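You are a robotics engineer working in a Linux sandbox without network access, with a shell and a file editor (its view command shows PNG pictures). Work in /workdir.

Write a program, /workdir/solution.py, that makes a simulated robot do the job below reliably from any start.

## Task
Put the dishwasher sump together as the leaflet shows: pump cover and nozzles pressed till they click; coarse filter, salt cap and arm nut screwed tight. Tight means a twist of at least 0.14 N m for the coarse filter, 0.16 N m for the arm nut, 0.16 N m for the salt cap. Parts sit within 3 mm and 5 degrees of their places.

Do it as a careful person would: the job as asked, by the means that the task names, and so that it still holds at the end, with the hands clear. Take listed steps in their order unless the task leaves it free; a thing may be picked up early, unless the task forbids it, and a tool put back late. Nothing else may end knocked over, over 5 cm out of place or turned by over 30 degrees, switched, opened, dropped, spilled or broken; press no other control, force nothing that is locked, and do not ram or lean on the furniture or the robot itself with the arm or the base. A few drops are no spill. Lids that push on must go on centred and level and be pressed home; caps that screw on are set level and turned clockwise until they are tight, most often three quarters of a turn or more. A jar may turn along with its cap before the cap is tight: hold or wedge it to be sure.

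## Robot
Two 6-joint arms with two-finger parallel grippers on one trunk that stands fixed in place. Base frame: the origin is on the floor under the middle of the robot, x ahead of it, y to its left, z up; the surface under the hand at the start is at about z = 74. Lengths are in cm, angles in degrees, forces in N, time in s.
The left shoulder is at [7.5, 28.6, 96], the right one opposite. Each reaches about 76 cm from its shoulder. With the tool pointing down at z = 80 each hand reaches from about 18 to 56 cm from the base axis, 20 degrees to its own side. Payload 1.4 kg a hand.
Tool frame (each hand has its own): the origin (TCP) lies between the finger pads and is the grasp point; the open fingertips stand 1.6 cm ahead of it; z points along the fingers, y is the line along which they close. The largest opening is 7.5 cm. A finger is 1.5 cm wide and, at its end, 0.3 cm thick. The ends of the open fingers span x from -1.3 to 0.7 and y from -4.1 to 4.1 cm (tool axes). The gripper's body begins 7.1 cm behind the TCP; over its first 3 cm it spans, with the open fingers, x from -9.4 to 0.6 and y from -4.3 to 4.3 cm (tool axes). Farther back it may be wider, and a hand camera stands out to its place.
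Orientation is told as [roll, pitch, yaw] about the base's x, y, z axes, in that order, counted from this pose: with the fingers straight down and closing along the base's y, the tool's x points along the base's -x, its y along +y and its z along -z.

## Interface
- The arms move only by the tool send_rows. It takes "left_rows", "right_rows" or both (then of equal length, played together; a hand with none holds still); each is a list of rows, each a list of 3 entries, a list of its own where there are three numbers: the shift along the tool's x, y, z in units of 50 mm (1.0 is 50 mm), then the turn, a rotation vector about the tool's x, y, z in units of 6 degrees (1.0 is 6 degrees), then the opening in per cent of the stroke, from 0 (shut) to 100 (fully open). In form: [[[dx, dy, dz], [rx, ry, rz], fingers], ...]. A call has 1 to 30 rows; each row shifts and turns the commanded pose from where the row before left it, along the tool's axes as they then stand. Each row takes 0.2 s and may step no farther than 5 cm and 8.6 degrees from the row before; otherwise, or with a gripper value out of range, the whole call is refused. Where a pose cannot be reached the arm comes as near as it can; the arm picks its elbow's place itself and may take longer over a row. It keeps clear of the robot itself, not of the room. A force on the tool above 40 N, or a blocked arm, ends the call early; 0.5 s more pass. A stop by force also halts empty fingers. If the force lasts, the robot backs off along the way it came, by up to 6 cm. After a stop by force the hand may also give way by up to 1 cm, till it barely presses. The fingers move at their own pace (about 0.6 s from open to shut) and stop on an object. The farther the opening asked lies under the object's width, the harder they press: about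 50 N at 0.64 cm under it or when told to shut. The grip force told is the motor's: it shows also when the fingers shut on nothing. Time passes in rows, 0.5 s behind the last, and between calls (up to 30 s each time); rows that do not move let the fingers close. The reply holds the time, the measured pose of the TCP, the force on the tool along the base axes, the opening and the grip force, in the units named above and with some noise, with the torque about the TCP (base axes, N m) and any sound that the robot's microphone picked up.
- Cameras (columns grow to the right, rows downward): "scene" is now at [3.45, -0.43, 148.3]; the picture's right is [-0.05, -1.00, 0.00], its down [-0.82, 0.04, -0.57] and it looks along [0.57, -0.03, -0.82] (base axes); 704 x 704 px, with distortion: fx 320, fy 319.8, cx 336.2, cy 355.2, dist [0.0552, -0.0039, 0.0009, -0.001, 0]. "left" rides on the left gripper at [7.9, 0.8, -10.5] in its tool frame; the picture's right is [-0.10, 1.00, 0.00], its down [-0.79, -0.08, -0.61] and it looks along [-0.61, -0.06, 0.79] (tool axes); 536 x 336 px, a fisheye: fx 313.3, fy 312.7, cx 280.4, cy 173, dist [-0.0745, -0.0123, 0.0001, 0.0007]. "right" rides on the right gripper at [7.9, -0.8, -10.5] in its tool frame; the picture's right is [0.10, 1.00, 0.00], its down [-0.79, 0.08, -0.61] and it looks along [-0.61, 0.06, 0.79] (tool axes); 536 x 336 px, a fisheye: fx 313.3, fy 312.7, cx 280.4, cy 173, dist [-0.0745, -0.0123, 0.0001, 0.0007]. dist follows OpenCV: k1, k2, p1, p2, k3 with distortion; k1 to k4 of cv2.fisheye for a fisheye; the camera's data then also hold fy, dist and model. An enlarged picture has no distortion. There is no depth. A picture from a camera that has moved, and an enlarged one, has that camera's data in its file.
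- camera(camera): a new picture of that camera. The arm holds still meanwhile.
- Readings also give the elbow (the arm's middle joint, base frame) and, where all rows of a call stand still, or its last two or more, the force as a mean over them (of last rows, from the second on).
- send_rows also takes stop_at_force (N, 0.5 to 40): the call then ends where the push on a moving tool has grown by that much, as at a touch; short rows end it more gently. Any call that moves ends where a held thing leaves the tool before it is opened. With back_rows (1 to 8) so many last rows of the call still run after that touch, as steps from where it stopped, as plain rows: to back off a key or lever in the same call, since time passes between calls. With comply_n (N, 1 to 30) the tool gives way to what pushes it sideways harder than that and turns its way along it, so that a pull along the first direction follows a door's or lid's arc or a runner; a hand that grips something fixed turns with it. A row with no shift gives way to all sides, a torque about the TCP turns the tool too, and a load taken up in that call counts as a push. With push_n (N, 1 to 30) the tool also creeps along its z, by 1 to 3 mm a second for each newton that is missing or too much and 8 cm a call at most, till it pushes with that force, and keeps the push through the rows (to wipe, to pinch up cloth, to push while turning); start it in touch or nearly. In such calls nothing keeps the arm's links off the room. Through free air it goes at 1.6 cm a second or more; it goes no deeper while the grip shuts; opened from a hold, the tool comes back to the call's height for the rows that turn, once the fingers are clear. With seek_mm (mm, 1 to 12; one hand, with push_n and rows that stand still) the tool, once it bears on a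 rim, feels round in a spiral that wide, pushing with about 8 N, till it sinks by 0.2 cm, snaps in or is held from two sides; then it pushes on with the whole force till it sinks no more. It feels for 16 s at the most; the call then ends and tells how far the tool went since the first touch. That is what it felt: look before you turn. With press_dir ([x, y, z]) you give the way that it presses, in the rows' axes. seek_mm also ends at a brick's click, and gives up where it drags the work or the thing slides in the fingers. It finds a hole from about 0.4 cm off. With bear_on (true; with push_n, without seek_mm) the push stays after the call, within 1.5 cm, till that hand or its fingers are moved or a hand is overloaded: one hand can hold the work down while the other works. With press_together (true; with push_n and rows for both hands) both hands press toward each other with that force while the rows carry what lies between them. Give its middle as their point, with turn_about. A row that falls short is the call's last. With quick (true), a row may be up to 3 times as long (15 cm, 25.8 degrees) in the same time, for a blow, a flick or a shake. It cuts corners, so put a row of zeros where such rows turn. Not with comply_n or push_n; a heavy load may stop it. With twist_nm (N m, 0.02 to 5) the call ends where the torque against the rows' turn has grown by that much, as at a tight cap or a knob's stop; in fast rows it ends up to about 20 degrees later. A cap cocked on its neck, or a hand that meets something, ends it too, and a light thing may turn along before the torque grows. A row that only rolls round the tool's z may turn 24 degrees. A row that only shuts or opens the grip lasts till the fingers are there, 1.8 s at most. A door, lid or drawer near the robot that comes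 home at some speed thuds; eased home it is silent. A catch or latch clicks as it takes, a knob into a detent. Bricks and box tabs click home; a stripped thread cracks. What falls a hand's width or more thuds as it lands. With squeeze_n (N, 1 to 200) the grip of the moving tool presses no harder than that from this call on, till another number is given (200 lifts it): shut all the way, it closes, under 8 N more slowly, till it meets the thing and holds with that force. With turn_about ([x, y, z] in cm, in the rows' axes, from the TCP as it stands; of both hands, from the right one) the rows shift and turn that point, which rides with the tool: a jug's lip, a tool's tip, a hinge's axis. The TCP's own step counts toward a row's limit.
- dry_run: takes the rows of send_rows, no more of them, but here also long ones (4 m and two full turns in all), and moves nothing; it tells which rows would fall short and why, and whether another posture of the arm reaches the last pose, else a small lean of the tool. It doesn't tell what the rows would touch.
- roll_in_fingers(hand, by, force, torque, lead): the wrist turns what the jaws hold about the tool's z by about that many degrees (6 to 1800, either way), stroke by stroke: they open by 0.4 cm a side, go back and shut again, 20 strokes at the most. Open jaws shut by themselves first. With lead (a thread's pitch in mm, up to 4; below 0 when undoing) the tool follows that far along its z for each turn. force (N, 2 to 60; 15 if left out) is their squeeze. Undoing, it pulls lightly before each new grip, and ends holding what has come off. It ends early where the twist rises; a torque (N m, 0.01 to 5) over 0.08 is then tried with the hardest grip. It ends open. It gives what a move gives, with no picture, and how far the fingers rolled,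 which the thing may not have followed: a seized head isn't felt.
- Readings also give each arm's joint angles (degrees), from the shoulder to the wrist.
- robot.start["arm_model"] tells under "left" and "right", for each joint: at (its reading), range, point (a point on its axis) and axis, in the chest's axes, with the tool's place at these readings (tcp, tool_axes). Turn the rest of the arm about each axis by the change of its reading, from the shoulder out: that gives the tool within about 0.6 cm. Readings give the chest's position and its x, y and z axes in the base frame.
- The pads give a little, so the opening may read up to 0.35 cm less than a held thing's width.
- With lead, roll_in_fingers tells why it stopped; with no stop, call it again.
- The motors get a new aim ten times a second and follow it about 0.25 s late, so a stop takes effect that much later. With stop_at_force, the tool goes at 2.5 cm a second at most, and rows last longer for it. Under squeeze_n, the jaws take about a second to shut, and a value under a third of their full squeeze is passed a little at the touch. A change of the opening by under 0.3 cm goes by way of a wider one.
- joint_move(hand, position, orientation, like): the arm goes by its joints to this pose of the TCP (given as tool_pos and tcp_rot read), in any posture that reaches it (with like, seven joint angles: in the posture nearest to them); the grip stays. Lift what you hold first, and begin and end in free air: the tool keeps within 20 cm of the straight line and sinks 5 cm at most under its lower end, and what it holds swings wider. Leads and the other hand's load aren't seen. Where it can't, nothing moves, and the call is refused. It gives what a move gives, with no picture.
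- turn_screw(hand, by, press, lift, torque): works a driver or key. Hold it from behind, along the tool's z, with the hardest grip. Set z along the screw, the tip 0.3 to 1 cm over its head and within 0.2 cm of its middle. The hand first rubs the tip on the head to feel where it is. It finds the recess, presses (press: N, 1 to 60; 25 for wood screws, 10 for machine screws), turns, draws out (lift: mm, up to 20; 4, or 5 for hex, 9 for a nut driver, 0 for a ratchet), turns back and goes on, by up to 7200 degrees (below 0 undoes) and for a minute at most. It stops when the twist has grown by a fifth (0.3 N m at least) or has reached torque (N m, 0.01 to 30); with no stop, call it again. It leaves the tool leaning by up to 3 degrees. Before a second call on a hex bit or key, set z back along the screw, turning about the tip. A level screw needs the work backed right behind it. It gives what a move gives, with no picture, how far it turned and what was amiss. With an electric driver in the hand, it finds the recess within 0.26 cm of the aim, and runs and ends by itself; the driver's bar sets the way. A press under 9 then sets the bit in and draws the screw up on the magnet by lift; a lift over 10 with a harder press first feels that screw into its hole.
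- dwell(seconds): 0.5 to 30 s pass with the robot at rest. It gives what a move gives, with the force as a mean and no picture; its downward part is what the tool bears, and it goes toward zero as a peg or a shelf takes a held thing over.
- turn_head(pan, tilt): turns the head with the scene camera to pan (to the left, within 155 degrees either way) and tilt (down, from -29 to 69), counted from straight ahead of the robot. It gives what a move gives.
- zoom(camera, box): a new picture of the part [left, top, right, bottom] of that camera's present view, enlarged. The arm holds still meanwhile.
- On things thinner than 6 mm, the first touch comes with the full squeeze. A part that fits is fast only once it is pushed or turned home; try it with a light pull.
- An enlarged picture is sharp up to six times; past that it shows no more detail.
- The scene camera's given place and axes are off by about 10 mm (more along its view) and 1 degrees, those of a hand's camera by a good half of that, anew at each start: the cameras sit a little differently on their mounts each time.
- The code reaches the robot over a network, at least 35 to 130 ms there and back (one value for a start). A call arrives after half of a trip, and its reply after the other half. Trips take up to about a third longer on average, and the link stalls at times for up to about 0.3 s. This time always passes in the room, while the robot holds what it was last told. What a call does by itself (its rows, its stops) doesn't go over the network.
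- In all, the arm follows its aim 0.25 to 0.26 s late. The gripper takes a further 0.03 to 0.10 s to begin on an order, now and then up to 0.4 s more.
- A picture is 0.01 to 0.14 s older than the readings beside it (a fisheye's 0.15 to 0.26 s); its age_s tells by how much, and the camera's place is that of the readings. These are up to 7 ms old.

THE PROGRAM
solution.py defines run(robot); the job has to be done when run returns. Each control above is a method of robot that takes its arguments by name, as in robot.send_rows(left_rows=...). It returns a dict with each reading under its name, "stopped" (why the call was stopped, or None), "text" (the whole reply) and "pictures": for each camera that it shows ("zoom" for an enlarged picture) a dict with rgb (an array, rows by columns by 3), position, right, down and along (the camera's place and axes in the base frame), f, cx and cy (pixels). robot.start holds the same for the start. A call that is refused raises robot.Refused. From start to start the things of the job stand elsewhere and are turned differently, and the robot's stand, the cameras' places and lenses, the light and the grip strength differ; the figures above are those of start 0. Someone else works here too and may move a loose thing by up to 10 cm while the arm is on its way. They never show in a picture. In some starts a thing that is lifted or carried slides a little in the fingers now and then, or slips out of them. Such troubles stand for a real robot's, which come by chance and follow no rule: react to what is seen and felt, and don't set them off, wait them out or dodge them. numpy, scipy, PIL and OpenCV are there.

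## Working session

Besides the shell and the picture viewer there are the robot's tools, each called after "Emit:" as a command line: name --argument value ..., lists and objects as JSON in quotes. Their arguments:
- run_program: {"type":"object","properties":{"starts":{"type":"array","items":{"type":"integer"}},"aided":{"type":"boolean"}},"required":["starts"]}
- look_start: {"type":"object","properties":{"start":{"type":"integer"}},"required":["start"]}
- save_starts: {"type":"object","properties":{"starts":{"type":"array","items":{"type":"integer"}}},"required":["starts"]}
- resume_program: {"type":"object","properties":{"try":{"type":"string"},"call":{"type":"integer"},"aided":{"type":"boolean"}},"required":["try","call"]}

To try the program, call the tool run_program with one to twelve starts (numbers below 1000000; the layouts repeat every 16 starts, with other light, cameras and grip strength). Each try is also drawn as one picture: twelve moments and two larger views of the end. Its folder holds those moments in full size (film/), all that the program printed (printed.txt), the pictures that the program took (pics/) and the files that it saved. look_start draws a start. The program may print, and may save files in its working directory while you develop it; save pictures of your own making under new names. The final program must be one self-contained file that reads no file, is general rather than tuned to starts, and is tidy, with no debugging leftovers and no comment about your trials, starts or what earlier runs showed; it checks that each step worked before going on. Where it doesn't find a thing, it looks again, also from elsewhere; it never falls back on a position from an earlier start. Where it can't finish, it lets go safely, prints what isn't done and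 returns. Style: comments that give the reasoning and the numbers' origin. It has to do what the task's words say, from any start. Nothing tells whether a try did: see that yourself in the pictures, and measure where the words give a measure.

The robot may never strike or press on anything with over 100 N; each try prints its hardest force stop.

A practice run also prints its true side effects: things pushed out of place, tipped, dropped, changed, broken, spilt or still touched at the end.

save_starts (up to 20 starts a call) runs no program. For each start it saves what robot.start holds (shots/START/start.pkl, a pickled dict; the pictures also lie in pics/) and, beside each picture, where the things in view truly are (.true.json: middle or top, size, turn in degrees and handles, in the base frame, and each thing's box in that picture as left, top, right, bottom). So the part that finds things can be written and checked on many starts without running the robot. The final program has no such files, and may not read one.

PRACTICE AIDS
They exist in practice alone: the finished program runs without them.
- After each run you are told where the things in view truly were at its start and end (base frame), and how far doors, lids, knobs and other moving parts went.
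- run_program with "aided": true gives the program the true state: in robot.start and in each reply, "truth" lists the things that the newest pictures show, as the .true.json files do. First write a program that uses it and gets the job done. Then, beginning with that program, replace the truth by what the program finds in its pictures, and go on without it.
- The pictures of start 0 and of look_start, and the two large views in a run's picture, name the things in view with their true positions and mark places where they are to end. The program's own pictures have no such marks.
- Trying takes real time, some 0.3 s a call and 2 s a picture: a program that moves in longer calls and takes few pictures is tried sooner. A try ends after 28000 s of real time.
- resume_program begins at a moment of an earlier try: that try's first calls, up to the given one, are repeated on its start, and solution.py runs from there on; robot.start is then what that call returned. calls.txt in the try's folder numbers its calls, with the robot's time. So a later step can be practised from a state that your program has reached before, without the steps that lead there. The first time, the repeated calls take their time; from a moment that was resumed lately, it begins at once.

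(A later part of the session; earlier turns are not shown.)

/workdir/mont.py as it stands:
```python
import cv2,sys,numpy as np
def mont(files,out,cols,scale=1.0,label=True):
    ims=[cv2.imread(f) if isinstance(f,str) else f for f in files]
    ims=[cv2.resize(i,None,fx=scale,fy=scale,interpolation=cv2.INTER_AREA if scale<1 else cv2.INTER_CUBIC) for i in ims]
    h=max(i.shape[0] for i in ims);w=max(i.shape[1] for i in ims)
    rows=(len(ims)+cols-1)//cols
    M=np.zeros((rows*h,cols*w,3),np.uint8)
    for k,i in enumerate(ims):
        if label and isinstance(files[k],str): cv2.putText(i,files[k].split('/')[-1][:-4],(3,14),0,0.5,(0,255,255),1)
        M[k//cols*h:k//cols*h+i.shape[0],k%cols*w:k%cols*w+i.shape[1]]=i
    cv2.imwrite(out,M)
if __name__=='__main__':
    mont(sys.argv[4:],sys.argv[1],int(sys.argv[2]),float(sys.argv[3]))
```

```bash
cd /workdir && cat src/70_arm.py src/80_plan.py
```

```text
# ----------------------------------------------------------------------------------------------
# The arms.
# ----------------------------------------------------------------------------------------------
OPEN = 7.5
STIFFNESS = 4.5    # N per cm that the aim lies below the tool, as measured over the sump
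DOWN = np.diag([-1.0, 1.0, -1.0])    # the tool's axes at roll, pitch and yaw 0

# A finger, from pictures of it, in sections: z, its x from and to, its y from and to (counted
# outward from half the opening).
FINGER = np.array([(1.7, -0.65, 0.67, -0.04, 0.2), (-1.29, -3.4, 0.8, 0.1, 0.62),
                   (-4.92, -8.0, 0.76, 0.25, 2.16), (-6.7, -10.0, 0.7, 0.3, 2.4)])


class Mishap(Exception):
    """A step went wrong in a way that a fresh look and another try may put right."""


def leaning(yaw, pitch):
    """Tool axes with the fingers leaning out by pitch toward yaw, and closing on the level."""
    return turned(yaw) @ rotation([0, -pitch, 0]) @ DOWN


def between(start, end, stride):
    """Poses along the straight way, no farther apart than stride; 1 cm counts as 2.5 degrees."""
    step = offset(end, start)
    count = int(max(norm(step[:3]), norm(step[3:]) / (2.5 * DEG)) / stride) + 1
    return [nudged(start, step * (index + 1) / count) for index in range(count)]


def finger_outlines(opening):
    shape = Shape(0.1)
    for side, line in itertools.product((-1, 1), (
            [(0.67, 0.18, 1.445), (0.795, 0.62, -1.29), (0.755, 2.16, -4.92)], [(0.62, 0.02, 1.58), (0.62, 0.15, 1.58)],
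            [(0.5, -0.04, 1.6), (-0.63, 0.01, 1.79)], [(-0.78, -0.035, 1.525), (-4.26, 0.16, -2.23)])):
        shape.lines(*[(x, side * (y + opening / 2), z) for x, y, z in line])
    return shape


class ReadingError:
    """Learns from sightings how the true pose of a tool differs from the read one.

    It is a Gaussian process over nudges. Its smooth part holds the scene camera's error (fixed
    in the room), the arm's sag (turning with the shoulder) and the hand camera's error (fixed in
    the tool); its rough part makes the newest sighting nearby count most."""

    def __init__(self, base):
        self.base = base
        self.sightings = []    # read pose, nudge to the seen pose, its covariance

    def _features(self, pose):
        way = pose[:3, 3] - self.base
        shoulder = turned(np.arctan2(way[1], way[0]))
        room = lever(pose[:3, 3] - (50, 0, TABLE)) @ doubt(1.8, 1.0, 0.7, 1.0) ** 0.5
        smooth = np.hstack([room, np.kron(np.diag([0.5, 3 * DEG]), shoulder),
                            np.kron(np.diag([0.1, 0.7 * DEG]), pose[:3, :3])])
        return smooth, np.r_[pose[:3, 3], 10 * pose[:3, :3].ravel()]

    def _kernel(self, these, those):
        (a, here), (b, there) = (zip(*features) for features in (these, those))
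        apart = norm(np.array(here)[:, None] - there, axis=2)
        return np.vstack(a) @ np.vstack(b).T + np.kron(np.exp(-apart / 40), doubt(0.3, 0.3, 0.8, 0.8))

    def learn(self, read, seen, spread):
        place = self._features(read)[1]
        self.sightings = [old for old in self.sightings[-40:] if norm(self._features(old[0])[1] - place) > 2.5]
        self.sightings.append((read, offset(seen, read), spread + doubt(0.005, 0.005, 0.03, 0.03)))
        reads, nudges, spreads = zip(*self.sightings)
        self.known = [self._features(pose) for pose in reads]
        self.inverse = inv(self._kernel(self.known, self.known) + block_diag(*spreads))
        self.weights = self.inverse @ np.concatenate(nudges)

    def nudge(self, read):
        return self._kernel([self._features(read)], self.known) @ self.weights if self.sightings else np.zeros(6)

    def spread(self, read):
        here = [self._features(read)]
        if not self.sightings:
            return self._kernel(here, here)
        link = self._kernel(here, self.known)
        return self._kernel(here, here) - link @ self.inverse @ link.T


class Arm:
    """One arm with its gripper and camera. Poses are true ones unless they are called read or aim."""

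    def __init__(self, robot, side):
        self.robot, self.side = robot, side
        start = robot.start
        self.base = np.add(start["arm_model"][side]["point"][0], start["chest position"]) * (1, 1, 0)
        self.shoulder_height = start["chest position"][2]
        self.error = ReadingError(self.base)
        self._note(start)
        self.aim = self.read          # the commanded pose, from which rows count
        self.lag = np.zeros(6)        # by how much the aim has to lead the reading
        self.opening = OPEN
        self.lens = start["pictures"][side]
        self.mount = inv(self.read) @ told_pose(self.lens)
        self.load, self.hold = None, None    # what is held, and its pose in the tool's frame

    def _note(self, reply):
        self.reply = reply
        axes = Rotation.from_euler("xyz", reply[self.side + "_tcp_rot"], degrees=True).as_matrix() @ DOWN
        self.read = frame(axes, reply[self.side + "_tool_pos"])
        self.width = reply[self.side + "_gripper_width"]
        self.force = np.array(reply.get(self.side + "_mean force") or reply[self.side + "_ft_force"])
        self.twist = reply[self.side + "_ft_torque"][2]
        if extra(reply): note("  !!", extra(reply))

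    @property
    def pose(self):
        return nudged(self.read, self.error.nudge(self.read))

    def read_for(self, pose):
        read = nudged(pose, -self.error.nudge(self.read))
        for _ in range(2):
            read = nudged(pose, -self.error.nudge(read))
        return read

    def bearing(self, point):
        return np.arctan2(point[1] - self.base[1], point[0] - self.base[0])

    def posture(self, poses):
        """Shoulder-to-wrist stretch, and the wrist's pitch, yaw and roll, for any number of poses.

        From arm_model: links of 26.4 and 25.2 cm that start 2 cm off the base axis, 7.3 cm on to the
        wrist's yaw axis, 16.7 cm more to the TCP, which lies 4.4 cm off the roll axis."""
        poses = np.asarray(poses)
        origin = poses[..., :3, 3]
        somewhere = origin.reshape(-1, 3)[0]
        nudge = self.error.nudge(frame(leaning(self.bearing(somewhere), 30 * DEG), somewhere))
        x, y, z = np.moveaxis(rotation(-nudge[3:]) @ poses[..., :3, :3], -1, 0)
        wrist = origin - nudge[:3] - 16.7 * z - 4.4 * x - self.base
        ahead = unit(wrist * (1, 1, 0))
        along = lambda a, b: (a * b).sum(-1)
        aside = np.cross(UP, ahead)
        lean = np.arctan2(along(z, ahead), -z[..., 2])
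        out = along(wrist, ahead) - 7.3 * np.sin(lean) - 2
        rise = wrist[..., 2] + 7.3 * np.cos(lean) - self.shoulder_height
        stretch = np.hypot(out, rise)
        forearm = np.arctan2(rise, out) - np.arccos(np.minimum((stretch ** 2 + 25.2 ** 2 - 26.4 ** 2) / (50.4 * stretch), 1))
        return (stretch, forearm - lean + 76.2 * DEG, np.arcsin(np.clip(along(z, aside), -1, 1)),
                np.arctan2(along(x, aside), along(y, aside)))

    def play(self, aims, **options):
        """Sends the aim through these poses. Gives why that was cut short, or None."""
        for first in range(0, len(aims), 30):
            rows = []
            for aim in aims[first:first + 30]:
                step, self.aim = inv(self.aim) @ aim, aim
                rows.append([(step[:3, 3] / 5).round(6).tolist(), (rotvec(step) / (6 * DEG)).round(6).tolist(),
                             100 * self.opening / OPEN])
            self._note(self.robot.send_rows(**{self.side + "_rows": rows}, **options))
            if self.reply["stopped"] or "out of reach" in self.reply["text"]:
                self.aim, self.lag = self.read, np.zeros(6)    # the robot has moved the aim itself
                return self.reply["stopped"]
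        return None

    def move(self, *poses, stride=3.0, **options):
        """Goes through the poses in straight lines and eases into the last."""
        aims = [self.aim]
        for pose in poses:
            aims += between(aims[-1], nudged(self.read_for(pose), self.lag), stride)
        return self.play(aims[1:-1] + between(aims[-2], aims[-1], 1.0), **options)

    def settle(self, goal, within, tries=6):
        """Corrects the aim until the tool is at the goal.

        Each move ends with about 0.5 mm of chance error, so only 0.7 of a miss is made up for."""
        for _ in range(tries):
            miss = offset(goal, self.pose)
            if norm(miss * (1, 1, 0.5, 3, 3, 2)) < within:
                break
            self.lag += 0.7 * (offset(self.aim, self.read) - self.lag)
            self.move(goal)

    def press(self, force, deepest):
        """Presses down with this force by aiming too deep, unless the TCP gets down to deepest."""
        for _ in range(8):
            self.play([self.aim] * 3) if _ == 0 else None
            missing = force - self.force[2]
            note("  press", self.pose[:3, 3], self.force, offset(self.aim, self.read) * U)
            if missing < 0.5 + 0.05 * force or self.pose[2, 3] < deepest:
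                break
            aim = shifted(self.aim, -UP * min(missing / STIFFNESS, 1.0))
            self.play(between(self.aim, aim, 0.3) + [aim] * 3)

    def relax(self):
        """Takes the aim back to where the tool is, so that nothing springs when the fingers open."""
        self.lag = np.zeros(6)
        self.play(between(self.aim, self.read, 0.8))

    def set_fingers(self, opening, **options):
        self.opening = float(np.clip(opening, 0, OPEN))
        self.play([self.aim], **options)

    def look(self, points):
        """An enlarged picture of these points, with the hand itself masked out."""
        tool = self.pose
        local = apply(inv(tool @ self.mount), points)
        view = View(zoomed(self.robot, self.side, self.lens, local), tool @ self.mount)
        bodies = [list(itertools.product((-10, 0.7), (-9, 9), (-5.8, -9)))]
        for side, index in itertools.product((-1, 1), range(len(FINGER) - 1)):
            bodies.append([(x, side * (y + self.width / 2), row[0])
                           for row in FINGER[index:index + 2] for x in row[1:3] for y in row[3:]])
        for body in bodies:
            cv2.fillConvexPoly(view.blind, cv2.convexHull(view.pixels(apply(tool, body)).astype(np.int32)), 1)
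        view.blind = cv2.dilate(view.blind, np.ones((7, 7), np.uint8))
        return view

    def find_mount(self):
        """Finds where the camera truly sits from how it sees the open fingers."""
        tips = list(itertools.product((-3, 1), (-5, 5), (-3, 3)))
        view = View(zoomed(self.robot, self.side, self.lens, apply(inv(self.mount), tips)), self.mount)
        prior = doubt(0.5, 0.5, 0.6, 0.6)
        prior[:3, :3] += np.outer(self.mount[:3, 2], self.mount[:3, 2])    # 1 cm more along its view
        fit = fitted([view], [(finger_outlines(self.width), np.eye(4))], np.eye(4), prior)
        note(self.side, "mount", fit.quality)
        if fit.quality > 0.6:
            self.mount = inv(fit.pose) @ self.mount
        return fit.quality > 0.6


# ----------------------------------------------------------------------------------------------
# Choosing grasps and ways that keep the hand clear and the arm away from its limits.
# ----------------------------------------------------------------------------------------------
PINCH = np.array([0, 0, 1.0])    # the parts are low, so they are held near the fingertips
TIPS = np.array([(0.65, 0, 1.58), (-0.63, 0, 1.79)])
PLAY = 0.5                       # between each open pad and the part
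FULL_STRETCH = 50.7              # of 51.6 cm: the readings go astray as the elbow straightens
SEATING_PITCH = 37 * DEG         # leaning more, the camera sees the seats too much from the side
YAW_STEP = 10 * DEG


def hand_balls(opening):
    """The hand as balls (x, y, z, radius) in the tool's frame, as measured on side views."""
    balls = []
    for side, z in itertools.product((-1, 1), (1.65, 0.9, 0, -1.1, -2.4, -3.8, -5.2, -6.6)):
        x0, x1, _, thick = (np.interp(-z, -FINGER[:, 0], column) for column in FINGER[:, 1:].T)
        balls += [(x, side * (opening / 2 + thick / 2), z - min(thick / 2, 0.15), thick / 2)
                  for x in np.linspace(x0 + thick / 2, x1 - thick / 2, int((x1 - x0) / (0.9 + thick)) + 2)]
    balls += [(x, y, -8.1, 1.5) for x in (-8.8, -6.1, -3.3, -0.6) for y in (-3.8, -1.3, 1.3, 3.8)]    # rail
    balls += [(-4.4, 0, -12, 3.6), (-4.4, 0, -18, 5.5), (-4.4, 0, -24, 6)]                             # wrist
    balls += [(x, 0, -12, 1.2) for x in (1, 3.5, 6, 8.5)]                                              # stalk
    balls += [(x, y, z, 0) for x, z in ((10.15, -12.2), (8.46, -10.3)) for y in (-2, 0, 2)]            # camera
    balls = np.array(balls)
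    balls[:, 3] += 0.03 * norm(balls[:, [0, 2]] - PINCH[[0, 2]], axis=1)    # for 1.7 degrees of doubt
    return balls


def gaps(balls, poses, obstacles):
    """For each pose and ball: the gap to the table or the nearest obstacle."""
    poses = np.asarray(poses)
    centres = balls[:, :3] @ poses[:, :3, :3].transpose(0, 2, 1) + poses[:, None, :3, 3]
    nearest = centres[..., 2] - TABLE
    for shape, pose in obstacles:
        hull = apply(pose, shape.hull)
        margin = balls[:, 3:] + 3
        close = ((centres > hull.min(0) - margin) & (centres < hull.max(0) + margin)).all(-1)
        if close.any():
            nearest[close] = np.minimum(nearest[close], shape.distance(apply(inv(pose), centres[close])))
    return nearest - balls[:, 3]


def strain(arm, poses, opening, obstacles):
    """How awkward each tool pose is: about 1 for each mild drawback, infinite where it won't do."""
    poses = np.asarray(poses)
    stretch, pitch, yaw, roll = arm.posture(poses)
    fine = ((stretch < FULL_STRETCH) & (stretch > 14) & (np.abs(pitch) < 81 * DEG)
            & (np.abs(yaw) < 75 * DEG) & (np.abs(roll) < 106 * DEG))
    cost = np.where(fine, (np.maximum(stretch - 45, 0) / 2.5) ** 2 + (roll / (50 * DEG)) ** 2, np.inf)
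    if fine.any():
        gap = gaps(hand_balls(min(opening, OPEN)), poses[fine], obstacles)
        cost[fine] += np.where(gap.min(1) > 0.02, 0.6 * np.exp(-np.abs(gap) / 0.4).sum(1), np.inf)
    return cost


def grasp(grip, pitch, yaw):
    """The tool's pose in the frame of the upright thing."""
    axes = leaning(yaw, pitch)
    return frame(axes, UP * (grip.lowest - ((TIPS - PINCH) @ axes[2]).min()) - axes @ PINCH)


Plan = collections.namedtuple("Plan", "cost grip grasp seat")


def planned(arm, thing, pose, obstacles, seat=None):
    """The best way to take the thing from pose and, in the same grasp, to set it on seat."""
    best = Plan(np.inf, None, None, None)
    yaws = np.arange(0, 2 * np.pi - 0.01, YAW_STEP)
    repeat = max(1, round(thing.period / YAW_STEP))
    for grip in thing.grips if seat is None else thing.grips[:1]:
        chosen = np.round(np.array(grip.yaws or yaws) / YAW_STEP).astype(int)
        opening = grip.width + 2 * PLAY
        for pitch in np.arange(0, 66 * DEG if seat is None else SEATING_PITCH, 3 * DEG):
            # At 10 degrees the TCP is right under the wrist, so that pressing down does not tip the hand.
            cost = ((pitch - 10 * DEG) / (16 * DEG)) ** 2
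            if cost > best.cost:
                break
            grasps = np.array([upright(0, 0, 0, yaw) for yaw in yaws]) @ grasp(grip, pitch, 0)
            taking = cost + strain(arm, pose @ grasps[chosen], opening, obstacles)
            if taking.min() >= best.cost:
                continue
            setting = np.zeros(len(yaws)) if seat is None else strain(arm, seat @ grasps, opening, obstacles)
            for (index, first), shift in itertools.product(zip(chosen, taking), range(0, len(yaws), repeat)):
                total = first + setting[(index + shift) % len(yaws)]
                if total < best.cost:
                    best = Plan(total, grip, grasps[index], None if seat is None else seat @ upright(0, 0, 0, yaws[shift]))
    return best


def within_reach(arm, pose):
    """The pose, drawn in toward the shoulder as far as the arm's length makes it necessary."""
    excess = max(0, arm.posture(pose)[0] - FULL_STRETCH)
    return shifted(pose, -1.1 * excess * unit((pose[:3, 3] - arm.base) * (1, 1, 0)))


def way_to(arm, goal, obstacles):
    """Up, across and down: the corners of a way on which hand and load clear everything by 2 cm."""
    start, balls = arm.pose, hand_balls(max(arm.width, arm.opening))
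    if arm.load:
        balls = np.vstack([balls, np.pad(apply(arm.hold, arm.load.shape.hull), ((0, 0), (0, 1)))])
    for height in max(start[2, 3], goal[2, 3]) + np.arange(0, 20, 1.0):
        corners = [within_reach(arm, shifted(end, UP * (height - end[2, 3]))) for end in (start, goal)]
        if gaps(balls, corners[:1] + between(*corners, 1.0), obstacles).min() > 2:
            break
    return corners + [within_reach(arm, goal)]
```

```bash
cd /workdir && cat src/85_bench.py src/90_job.py; cat solution.py; cat dev/lib.py
```

```text
# ----------------------------------------------------------------------------------------------
# What is known about the bench. The sump is bolted down, so it is the measure of all the rest:
# every camera is located by how it sees the sump.
# ----------------------------------------------------------------------------------------------
# x and y from and to: the mat within the arms' reach, short of the other kit beyond y = 45.
HALVES = {"left": (22, 82, -8, 46), "right": (22, 82, -66, -6)}
WHOLE = (22, 82, -66, 46)
SUNK = {"valve ball": 0.2, "yellow nozzle": 0.7, "green nozzle": 0.7}    # into holes of the peg board


def grid(region, step):
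    x, y = np.meshgrid(np.arange(*region[:2], step), np.arange(*region[2:], step))
    return np.c_[x.ravel(), y.ravel(), np.full(x.size, TABLE)]


def around(thing, margin, pose=None):
    """Points that enclose the thing with a margin."""
    hull = apply(thing.pose if pose is None else pose, thing.shape.hull)
    return (hull[:, None] + margin * np.vstack([np.eye(3), -np.eye(3)])).reshape(-1, 3)


class Bench:
    def __init__(self, robot):
        self.robot = robot
        self.things = make_kit()
        self.sump, self.board = self.things["sump"], self.things["peg board"]
        self.arms = {side: Arm(robot, side) for side in HALVES}
        self.lens = robot.start["pictures"]["scene"]
        self.eye = told_pose(self.lens)

    def models(self, *but):
        return [thing.model for thing in self.things.values() if thing.pose is not None and thing not in but]

    def scene_view(self, points):
        return View(zoomed(self.robot, "scene", self.lens, apply(inv(self.eye), points)), self.eye)

    def find_sump(self):
        for pan, tilt in ((-8, 57), (0, 50), (-16, 62)):    # the first centres the mat
            self.robot.turn_head(pan=pan, tilt=tilt)
            self.lens = self.robot.camera(camera="scene")["pictures"]["scene"]
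            self.eye = told_pose(self.lens)
            found = searched(self.scene_view(corners_of(WHOLE)), self.sump, np.eye(4), grid((32, 66, -26, 14), 0.6), [])
            for _, guess in found[:3]:
                view = self.scene_view(around(self.sump, 2, guess))
                prior = doubt(0.3, 0.3, 1.2, 1)
                prior[:3, :3] += 2 * np.outer(view.pose[:3, 2], view.pose[:3, 2])
                fit = fitted([view], [(self.sump.shape, np.eye(4))], guess, prior)
                if fit.quality > 0.75:
                    self.sump.pose = upright(*guess[:2, 3], TABLE, yaw_of(fit.pose))
                    self.eye = self.sump.pose @ inv(fit.pose) @ self.eye
                    return
        raise Mishap("the sump is not to be seen")

    def spots_for(self, thing, region):
        """Where the thing could lie: on the mat or on the peg board, and not inside another thing."""
        spots = grid(region, 0.5 if np.ptp(thing.shape.hull[:, 0]) > 10 else 0.25)
        for other in self.things.values():
            if other.pose is None or other is thing:
                continue
            local, hull = apply(inv(other.pose), spots * (1, 1, 0) + UP * other.centre[2]), other.shape.hull
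            inside = ((local > 0.9 * hull.min(0)) & (local < 0.9 * hull.max(0))).all(1)
            if other is self.board:
                spots[inside, 2] += 1.3 - SUNK.get(thing.name.rstrip(" 12"), 0)
            else:
                spots = spots[~inside]
        return spots

    def survey(self, things):
        """Looks for these things all over the mat; those not seen are left without a pose."""
        views = {side: self.scene_view(corners_of(np.add(half, (0, 0, -6, 6)))) for side, half in HALVES.items()}
        for thing in things:
            thing.pose = None
        # The large things go first, since they carry or hide the small ones.
        for thing in sorted(things, key=lambda thing: -np.prod(np.ptp(thing.shape.hull, axis=0))):
            found = [entry for side, view in views.items()
                     for entry in searched(view, thing, np.eye(4), self.spots_for(thing, HALVES[side]), self.models())]
            score, pose = max(found, key=lambda entry: entry[0], default=(0, None))
            note("survey", thing.name, score, None if pose is None else (pose[:3, 3], round(yaw_of(pose) / DEG)))
            if score > 0.45:
                thing.pose = upright(*pose[:3, 3], yaw_of(pose))

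    def sight(self, arm, thing, views, looseness, least=0.55):
        """Fits a resting thing in hand views and learns from it where the arm is. Gives the fit."""
        tool = arm.pose
        to_thing = lever(thing.pose[:3, 3] - tool[:3, 3])
        prior = to_thing @ (2 * arm.error.spread(arm.read) + doubt(0.05, 0.05, 0.2, 0.2)) @ to_thing.T + looseness
        fit = fitted(views, [(thing.shape, np.eye(4))], thing.pose, prior, self.models(thing))
        note("  sight", thing.name, fit.quality, fit.count, offset(fit.pose, thing.pose) * U)
        dump(views, thing, fit, self.models(thing))
        if fit.quality < least or fit.count < 25:
            return None
        back = inv(to_thing)
        arm.error.learn(arm.read, thing.pose @ inv(fit.pose) @ tool, back @ (4 * fit.spread + looseness) @ back.T)
        change = arm.pose @ inv(tool)
        for view in views:
            view.pose = change @ view.pose
        if arm.load:
            arm.load.pose = arm.pose @ arm.hold
        return fit._replace(pose=change @ fit.pose)

    def sight_sump(self, arm, *more_views):
        # Up to 45 degrees off the camera's axis: wider pictures get too coarse.
        points = apply(inv(arm.pose @ arm.mount), around(self.sump, 2))
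        points = points / np.maximum(points[:, 2:], 1e-3)
        points = np.c_[np.clip(points[:, :2], -0.9, 0.9), np.ones(len(points))]
        view = arm.look(apply(arm.pose @ arm.mount, points))
        return self.sight(arm, self.sump, [view, *more_views], doubt(0, 0, 0, 0))

    def sight_loose(self, arm, thing, margin):
        """Updates where a loose thing lies, as this arm sees it."""
        view = arm.look(around(thing, 0.4 + margin))
        fit = self.sight(arm, thing, [view], doubt(0.3 * margin, 0.1, 0.5, 6))
        if fit:
            axes = turned(yaw_of(fit.pose @ inv(thing.pose))) @ thing.pose[:3, :3]
            thing.pose = frame(axes, apply(fit.pose, thing.shape.middle) - axes @ thing.shape.middle)
        return fit

    def sight_load(self, arm, looseness):
        """Updates how the load sits in the fingers. Gives the view, or None if it is not there."""
        load, tool = arm.load, arm.pose
        load.pose = tool @ arm.hold
        view = arm.look(around(load, 0.6))
        pinch = frame(tool, apply(tool, PINCH))    # it turns and slides about the pads
        axes = np.kron(np.eye(2), tool[:3, :3])
        prior = axes @ np.diag(looseness * np.array([0.2, 0.05, 0.2, 1.5 * DEG, 5 * DEG, 2 * DEG])) ** 2 @ axes.T
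        fit = fitted([view], [(load.shape, inv(pinch) @ load.pose)], pinch, prior, self.models(load))
        note("  load", load.name, fit.quality, fit.count, axes.T @ offset(fit.pose, pinch) * U, arm.width)
        dump([view], load, fit._replace(pose=fit.pose @ inv(pinch) @ load.pose), self.models(load))
        if fit.quality < 0.5:
            return None
        load.pose = fit.pose @ inv(pinch) @ load.pose
        arm.hold = inv(tool) @ load.pose
        return view


# ----------------------------------------------------------------------------------------------
# Handling.
# ----------------------------------------------------------------------------------------------
class Hands(Bench):
    def travel(self, arm, goal):
        stopped = arm.move(*way_to(arm, goal, self.models(arm.load)))
        if stopped:
            raise Mishap(f"the {arm.side} arm was stopped on its way: {stopped}")

    def park(self, arm):
        """High up and to the side, where the arm hides nothing from the scene camera."""
        place = np.array([27, 44 * np.sign(arm.base[1]), 100])
        if norm(arm.pose[:3, 3] - place) > 6:
            self.travel(arm, frame(leaning(arm.bearing(place), 20 * DEG), place))

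    def take_turn(self, arm):
        """Gets the other arm out of the way and, the first time, this one to know its error."""
        for other in self.arms.values():
            if other is not arm:
                self.park(other)
        middle = self.sump.pose[:3, 3]
        bearing = arm.bearing(middle)
        # From 10 cm short of the sump and 18 cm up, the camera sees all of it beside the fingers.
        for turn, pitch in ((0, 10), (25, 22), (-20, 5), (10, 0)):
            if len(arm.error.sightings) >= 2:
                return
            yaw = bearing + turn * DEG * np.sign(arm.base[1])
            self.travel(arm, frame(leaning(yaw, pitch * DEG), middle + turned(yaw) @ (-10, 0, 18)))
            self.sight_sump(arm)
        if not arm.error.sightings:
            raise Mishap(f"the {arm.side} camera does not see the sump")

    def pick(self, arm, thing, plan):
        wide = plan.grip.width + 2 * PLAY
        over = lambda height: within_reach(arm, shifted(thing.pose @ plan.grasp, UP * height))
        depth = 2 * thing.shape.middle[2] - plan.grip.lowest
        arm.opening = min(OPEN, wide + 2)
        self.travel(arm, over(depth + 2))
        if not self.sight_loose(arm, thing, 1.5):
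            raise Mishap(f"the {thing.name} is not where it was")
        arm.move(over(depth + 0.3))
        if not self.sight_loose(arm, thing, 0.4):
            raise Mishap(f"the {thing.name} is not where it was")
        arm.opening = min(OPEN, wide)
        arm.settle(over(depth + 0.3), 0.15)
        arm.move(over(0.1), stride=0.5)
        arm.settle(over(0), 0.08)
        note("  at grasp", offset(arm.pose, over(0)) * U, arm.posture(arm.pose)[0])
        arm.set_fingers(0)
        note("  shut", offset(arm.pose, over(0)) * U, arm.width, arm.reply[arm.side + "_finger_force"])
        arm.load, arm.hold = thing, inv(arm.pose) @ thing.pose
        arm.move(over(2.5), stride=0.6)
        if not self.sight_load(arm, 1):
            raise Mishap(f"the {thing.name} did not come along")

    def align(self, arm, looseness):
        view = self.sight_load(arm, looseness)
        if not view:
            raise Mishap(f"the {arm.load.name} is no longer in the fingers")
        self.sight_sump(arm, view)

    def lower(self, arm, seat, gates):
        thing = arm.load
        over = lambda height: shifted(seat, UP * height) @ inv(arm.hold)
        rep = lambda tag: note("  " + tag, offset(arm.pose @ arm.hold, seat) * U, arm.force)
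        self.travel(arm, over(gates[0] + 2.5))
        self.align(arm, 1)
        for gate in gates:
            arm.move(over(gate + 0.6), stride=0.7)
            rep("near")
            self.align(arm, 0.3)
            arm.move(over(gate + 0.3))
            arm.settle(over(gate + 0.3), 0.05)
            rep("settled")
            arm.move(over(gate - 0.5), stride=0.2)
            rep("through")
        arm.move(over(0), stride=0.4)
        rep("down")

    def let_go(self, arm, seat):
        thing = arm.load
        arm.relax()
        arm.set_fingers(arm.width + 2 * PLAY)
        thing.pose, arm.load = seat, None
        arm.move(shifted(arm.pose, UP * 5), stride=0.8)
        view = arm.look(around(thing, 0.8))
        self.sight_sump(arm, view)
        fit = fitted([view], [(thing.shape, np.eye(4))], seat, doubt(0.1, 0.4, 2, 3), self.models(thing))
        dump([view], thing, fit, self.models(thing))
        note("SEATED", thing.name, fit.quality, offset(fit.pose, seat) * U, [(t["centre"], t["foot_top_z"], t["tilt"], t["yaw"]) for t in arm.reply.get("truth", []) if thing.name.startswith(t["name"])])
        thing.pose = fit.pose

    def begin(self):
        for arm in self.arms.values():
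            self.park(arm)
            arm.find_mount()
        self.find_sump()
        self.survey([thing for thing in self.things.values() if thing is not self.sump])
import sys; sys.path.insert(0,'/workdir/dev')
from lib import *
def run(robot):
    J=make(Hands,robot); J.begin()
    for n,s,gates,f in (('valve ball',(*BALL_SEAT,1.6),[.1],1),('pump impeller',(*PUMP,1.1),[1.5],2),('pump cover',(*PUMP,1.6),[1.],20),('flat sieve',(*STUD,5),[7.9,3.7],3),('fine filter',(*STUD,1.1),[5.1,.7],3),('coarse filter',(*STUD,1.3),[5.8,1.3],3),('salt cap',(*NECK,5.1),[1.3],3),('thrust ring',(*SPINDLE,8.7),[4.2,2.9],3),('nozzle arm',(*SPINDLE,9.5),[3.4,2.1],3),('arm nut',(*SPINDLE,11.6),[1.3],3)):
        k=J.things[n]; a=J.arms['left' if k.pose[1,3]>0 else 'right']; J.take_turn(a); checkpoint(J,n)
        pl=planned(a,k,k.pose,J.models(k),J.sump.pose@upright(*s)); note('PLAN',n,pl.cost,np.arccos(-pl.grasp[2,2])/DEG); J.pick(a,k,pl)
        J.lower(a,pl.seat,gates); a.press(f,0); J.align(a,.3); note('  final',offset(a.pose@a.hold,pl.seat)*U); checkpoint(J,n+' down'); J.let_go(a,pl.seat)
    J.park(a); note([(t['name'],t['centre'],t['foot_top_z'],t['tilt']) for t in J.robot.camera(camera='scene')['truth']])
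import sys,itertools,collections,functools,dataclasses; sys.path.insert(0,'/workdir/dev'); sys.path.insert(0,'/workdir')
from base import *
from mont import mont
from scipy.spatial.transform import Rotation
from scipy.linalg import block_diag
def note(*a): print(*[round(float(x),3) if isinstance(x,(float,np.floating)) else x for x in a],flush=True)
U=np.array([1,1,1,57.3,57.3,57.3])
for _f in sorted(glob.glob('/workdir/src/*.py')): exec(compile(open(_f).read(),_f,'exec'))
def told(p): return frame(Rotation.from_matrix(np.array([p['right'],p['down'],p['along']]).T).as_matrix(),p['position'])
def rgbpic(p): p=dict(p); p['rgb']=cv2.imread(p['file'])[...,::-1].copy(); return p
def draw(v,pts,col=(0,0,255),im=None,s=1):
    if im is None: im=cv2.resize(v.rgb[...,::-1].copy(),None,fx=s,fy=s,interpolation=cv2.INTER_CUBIC)
    for u in v.pixels(pts): cv2.circle(im,tuple(np.clip(((u+.5)*s-.5)*16,-1e6,1e6).astype(int).tolist()),10,col,-1,cv2.LINE_AA,4)
    return im
_n=[0]; _R=[None]
def dump(views,thing,fit,others):
    if _R[0] is None: return
    for v in views:
        _n[0]+=1
        im=draw(v,v.edges([(thing.shape,fit.pose)],others)[0]); cv2.drawContours(im,cv2.findContours(v.blind,cv2.RETR_LIST,cv2.CHAIN_APPROX_SIMPLE)[0],-1,(255,128,0),1)
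        cv2.imwrite(f'fit_{_R[0].n:04d}_{_n[0]:03d}_{thing.name.replace(" ","")}.jpg',im)
        with open('fits.pkl','ab') as f: pickle.dump(dict(n=_R[0].n,k=_n[0],name=thing.name,png=cv2.imencode('.png',v.rgb)[1],f=v.f,c=v.centre,pose=v.pose,blind=cv2.imencode('.png',v.blind)[1],fit=tuple(fit),others={t.name:t.pose for t in _R[0].job.things.values() if t.pose is not None and t is not thing}),f)
def fits(run):
    with open(run+'/fits.pkl','rb') as f:
        while True:
            try: yield pickle.load(f)
            except EOFError: return
def viewof(d):
    v=View(dict(rgb=cv2.imdecode(d['png'],1),f=d['f'],cx=d['c'][0]+.5,cy=d['c'][1]+.5),d['pose']); v.blind=cv2.imdecode(d['blind'],0); return v
def checkpoint(J,tag):
    d=dict(eye=J.eye,lens=J.lens,things={n:t.pose for n,t in J.things.items()},done=[t.name for t in getattr(J,'done',[])],arms={h:{k:(v.name if k=='load' and v else v) for k,v in a.__dict__.items() if k not in('robot','reply')} for h,a in J.arms.items()})
    pickle.dump(d,open(f'ck_{J.robot.n}.pkl','wb')); note('CK',J.robot.n,tag,'t=%.0f cpu=%.0f'%(time.time()-J.t0,time.process_time()))
def make(cls,robot,resume=None):
    R=Logged(robot); _R[0]=R
    if resume:
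        st=pickle.load(open('/workdir/shots/0/start.pkl','rb')); R.start={**st,**{k:v for k,v in robot.start.items() if k!='pictures'}}
    J=cls(R); R.job=J; J.t0=time.time()
    if resume:
        d=pickle.load(open(glob.glob(f'/workdir/runs/{resume[0]}*/ck_{resume[1]}.pkl')[0],'rb')); R.n=resume[1]; J.eye,J.lens=d['eye'],d['lens']
        for n,p in d['things'].items(): J.things[n].pose=p
        J.done=[J.things[n] for n in d['done']]
        for h,a in J.arms.items():
            a.__dict__.update(d['arms'][h]); a.load=a.load and J.things[a.load]
    return J
def extra(r): return [l for l in r['text'].split('\n') if not l.startswith(('left_','right_','time_s','chest','head','left joints','right joints'))]
```

```bash
cd /workdir && ls runs runs/011_start6 | head -150; cat dev/base.py
```

```text
runs:
002_start3
003_start15
004_start3
005_start3
006_start3
007_start3
008_start3
008_start8
009_start0
009_start1
009_start10
009_start11
009_start2
009_start3
009_start4
009_start5
009_start6
009_start7
009_start8
009_start9
010_start3
011_start6
011_start7

runs/011_start6:
calls.txt
ck_129.pkl
ck_134.pkl
ck_14.pkl
ck_168.pkl
ck_173.pkl
ck_209.pkl
ck_214.pkl
ck_47.pkl
ck_52.pkl
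ck_81.pkl
ck_91.pkl
film
film.png
fit_0012_001_sump.jpg
fit_0014_002_sump.jpg
fit_0016_003_valveball.jpg
fit_0018_004_valveball.jpg
fit_0029_005_valveball.jpg
fit_0031_006_valveball.jpg
fit_0032_007_sump.jpg
fit_0032_008_sump.jpg
fit_0034_009_valveball.jpg
fit_0035_010_sump.jpg
fit_0035_011_sump.jpg
fit_0046_012_valveball.jpg
fit_0047_013_sump.jpg
fit_0047_014_sump.jpg
fit_0052_015_sump.jpg
fit_0052_016_sump.jpg
fit_0052_017_valveball.jpg
fit_0054_018_pumpimpeller.jpg
fit_0056_019_pumpimpeller.jpg
fit_0063_020_pumpimpeller.jpg
fit_0065_021_pumpimpeller.jpg
fit_0066_022_sump.jpg
fit_0066_023_sump.jpg
fit_0068_024_pumpimpeller.jpg
fit_0069_025_sump.jpg
fit_0069_026_sump.jpg
fit_0080_027_pumpimpeller.jpg
fit_0081_028_sump.jpg
fit_0081_029_sump.jpg
fit_0086_030_sump.jpg
fit_0086_031_sump.jpg
fit_0086_032_pumpimpeller.jpg
fit_0089_033_sump.jpg
fit_0091_034_sump.jpg
fit_0093_035_pumpcover.jpg
fit_0095_036_pumpcover.jpg
fit_0106_037_pumpcover.jpg
fit_0108_038_pumpcover.jpg
fit_0109_039_sump.jpg
fit_0109_040_sump.jpg
fit_0111_041_pumpcover.jpg
fit_0112_042_sump.jpg
fit_0112_043_sump.jpg
fit_0128_044_pumpcover.jpg
fit_0129_045_sump.jpg
fit_0129_046_sump.jpg
fit_0134_047_sump.jpg
fit_0134_048_sump.jpg
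fit_0134_049_pumpcover.jpg
fit_0136_050_flatsieve.jpg
fit_0138_051_flatsieve.jpg
fit_0144_052_flatsieve.jpg
fit_0146_053_flatsieve.jpg
fit_0147_054_sump.jpg
fit_0147_055_sump.jpg
fit_0149_056_flatsieve.jpg
fit_0150_057_sump.jpg
fit_0150_058_sump.jpg
fit_0157_059_flatsieve.jpg
fit_0158_060_sump.jpg
fit_0158_061_sump.jpg
fit_0167_062_flatsieve.jpg
fit_0168_063_sump.jpg
fit_0168_064_sump.jpg
fit_0173_065_sump.jpg
fit_0173_066_sump.jpg
fit_0173_067_flatsieve.jpg
fit_0175_068_finefilter.jpg
fit_0177_069_finefilter.jpg
fit_0183_070_finefilter.jpg
fit_0185_071_finefilter.jpg
fit_0186_072_sump.jpg
fit_0186_073_sump.jpg
fit_0188_074_finefilter.jpg
fit_0189_075_sump.jpg
fit_0189_076_sump.jpg
fit_0199_077_finefilter.jpg
fit_0200_078_sump.jpg
fit_0200_079_sump.jpg
fit_0208_080_finefilter.jpg
fit_0209_081_sump.jpg
fit_0209_082_sump.jpg
fit_0214_083_sump.jpg
fit_0214_084_sump.jpg
fit_0214_085_finefilter.jpg
fits.pkl
log.pkl
pics
printed.txt
solution.py
import cv2, numpy as np, time, os, sys, pickle, json, glob
from scipy.spatial.transform import Rotation as Rot
np.set_printoptions(precision=2,suppress=True,linewidth=170)
R0=np.diag([-1.,1,-1])
def rot(rpy): return Rot.from_euler('xyz',rpy,degrees=True).as_matrix()@R0
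def expm(v): return cv2.Rodrigues(np.asarray(v,float))[0]
def logm(R): return Rot.from_matrix(R).as_rotvec()
def frame(R=None,p=(0,0,0)):
    T=np.eye(4)
    if R is not None: T[:3,:3]=R
    T[:3,3]=p; return T
inv=np.linalg.inv
class Logged:
    """logs every call and reply (without rgb)"""
    def __init__(s,robot):
        s.r=robot; s.start=robot.start; s.Refused=robot.Refused; s.f=open('log.pkl','wb'); s.n=0; s.put('start',{},robot.start)
    def put(s,name,k,r):
        r=dict(r); r['pictures']={c:{a:b for a,b in p.items() if a!='rgb'} for c,p in r.get('pictures',{}).items()}
        pickle.dump((s.n,name,k,r),s.f); s.f.flush()
    def __getattr__(s,name):
        def f(**k):
            r=getattr(s.r,name)(**k); s.n+=1; s.put(name,k,r); return r
        return f
def load(run):
    L=[]
    with open(run+'/log.pkl','rb') as f:
        while True:
            try: L.append(pickle.load(f))
            except EOFError: break
    files=sorted(glob.glob(run+'/pics/*.png'),key=lambda x:int(os.path.basename(x).split('_')[0]))
    n=sum(len(e[3]['pictures']) for e in L[1:])
    files=files[len(files)-n:]; i=0
    for e in L[1:]:
        for p in e[3]['pictures'].values():
            p['file']=files[i]; i+=1
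    return L
class Kin:
    def __init__(s,start,h):
        m=start['arm_model'][h]; j=[0,1,3,4,5,6]; c=np.array(start['chest position'])
        s.at=np.radians(m['at'])[j]; s.rng=np.radians(m['range'])[j]; s.pt=np.array(m['point'])[j]+c
        s.ax=np.array(m['axis'])[j]; s.ax/=np.linalg.norm(s.ax,axis=1)[:,None]
        u,_,v=np.linalg.svd(np.array(m['tool_axes']).T); s.T0=frame(u@v,np.array(m['tcp'])+c)
    def fk(s,q,jac=False):
        T=np.eye(4); A=[];P=[]
        for a,p,d in zip(s.ax,s.pt,q-s.at):
            A.append(T[:3,:3]@a); P.append(T[:3,:3]@p+T[:3,3]); R=expm(a*d); T=T@frame(R,p-R@p)
        T=T@s.T0
        if not jac: return T
        A=np.array(A); return T,np.vstack([np.cross(A,T[:3,3]-np.array(P)).T,A.T])
    def ik(s,G,q):
        q=np.array(q)
        for i in range(40):
            T,J=s.fk(q,True); e=np.r_[G[:3,3]-T[:3,3],20*logm(G[:3,:3]@T[:3,:3].T)]; J[3:]*=20
            if np.abs(e).max()<1e-4: break
            d=np.linalg.solve(J.T@J+0.05*np.eye(6),J.T@e); q=np.clip(q+d*min(1,0.4/np.abs(d).max()),*s.rng.T)
        return q,np.linalg.norm(e)
class Simple:
    def __init__(s,robot):
        s.r=Logged(robot); s.last=robot.start; s.kin={h:Kin(robot.start,h) for h in('left','right')}; s.cmd={h:s.pose(h) for h in s.kin}; s.g={h:100 for h in s.kin}
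    def pose(s,h): return frame(rot(s.last[h+'_tcp_rot']),s.last[h+'_tool_pos'])
    def q(s,h): return np.radians(s.last[h+'_joint angles'])[[0,1,3,4,5,6]]
    def path(s,h,Ts,**k):
        for i in range(0,len(Ts),30):
            rows=[]
            for T in Ts[i:i+30]:
                D=inv(s.cmd[h])@T; s.cmd[h]=T; rows.append([list(D[:3,3]/5),list(np.degrees(logm(D[:3,:3]))/6),s.g[h]])
            s.last=s.r.send_rows(**{h+'_rows':rows},**k)
            if s.last['stopped']: print('STOPPED',s.last['stopped']); s.cmd[h]=s.pose(h); break
        return s.last
    def go(s,h,G,step=2.5,**k):
        A=s.cmd[h]; rv=logm(A[:3,:3].T@G[:3,:3]); d=G[:3,3]-A[:3,3]
        n=int(max(np.linalg.norm(d)/step,np.degrees(np.linalg.norm(rv))/7))+1
        return s.path(h,[frame(A[:3,:3]@expm(rv*t),A[:3,3]+d*t) for t in np.arange(1,n+1)/n],**k)
def tool(h,p,tilt,roll):
    b=np.array([6,30 if h=='left' else -30]); az=np.arctan2(p[1]-b[1],p[0]-b[0])
    return frame(expm([0,0,az])@expm([0,-np.radians(tilt),0])@expm([0,0,np.radians(roll)])@R0,p)
```

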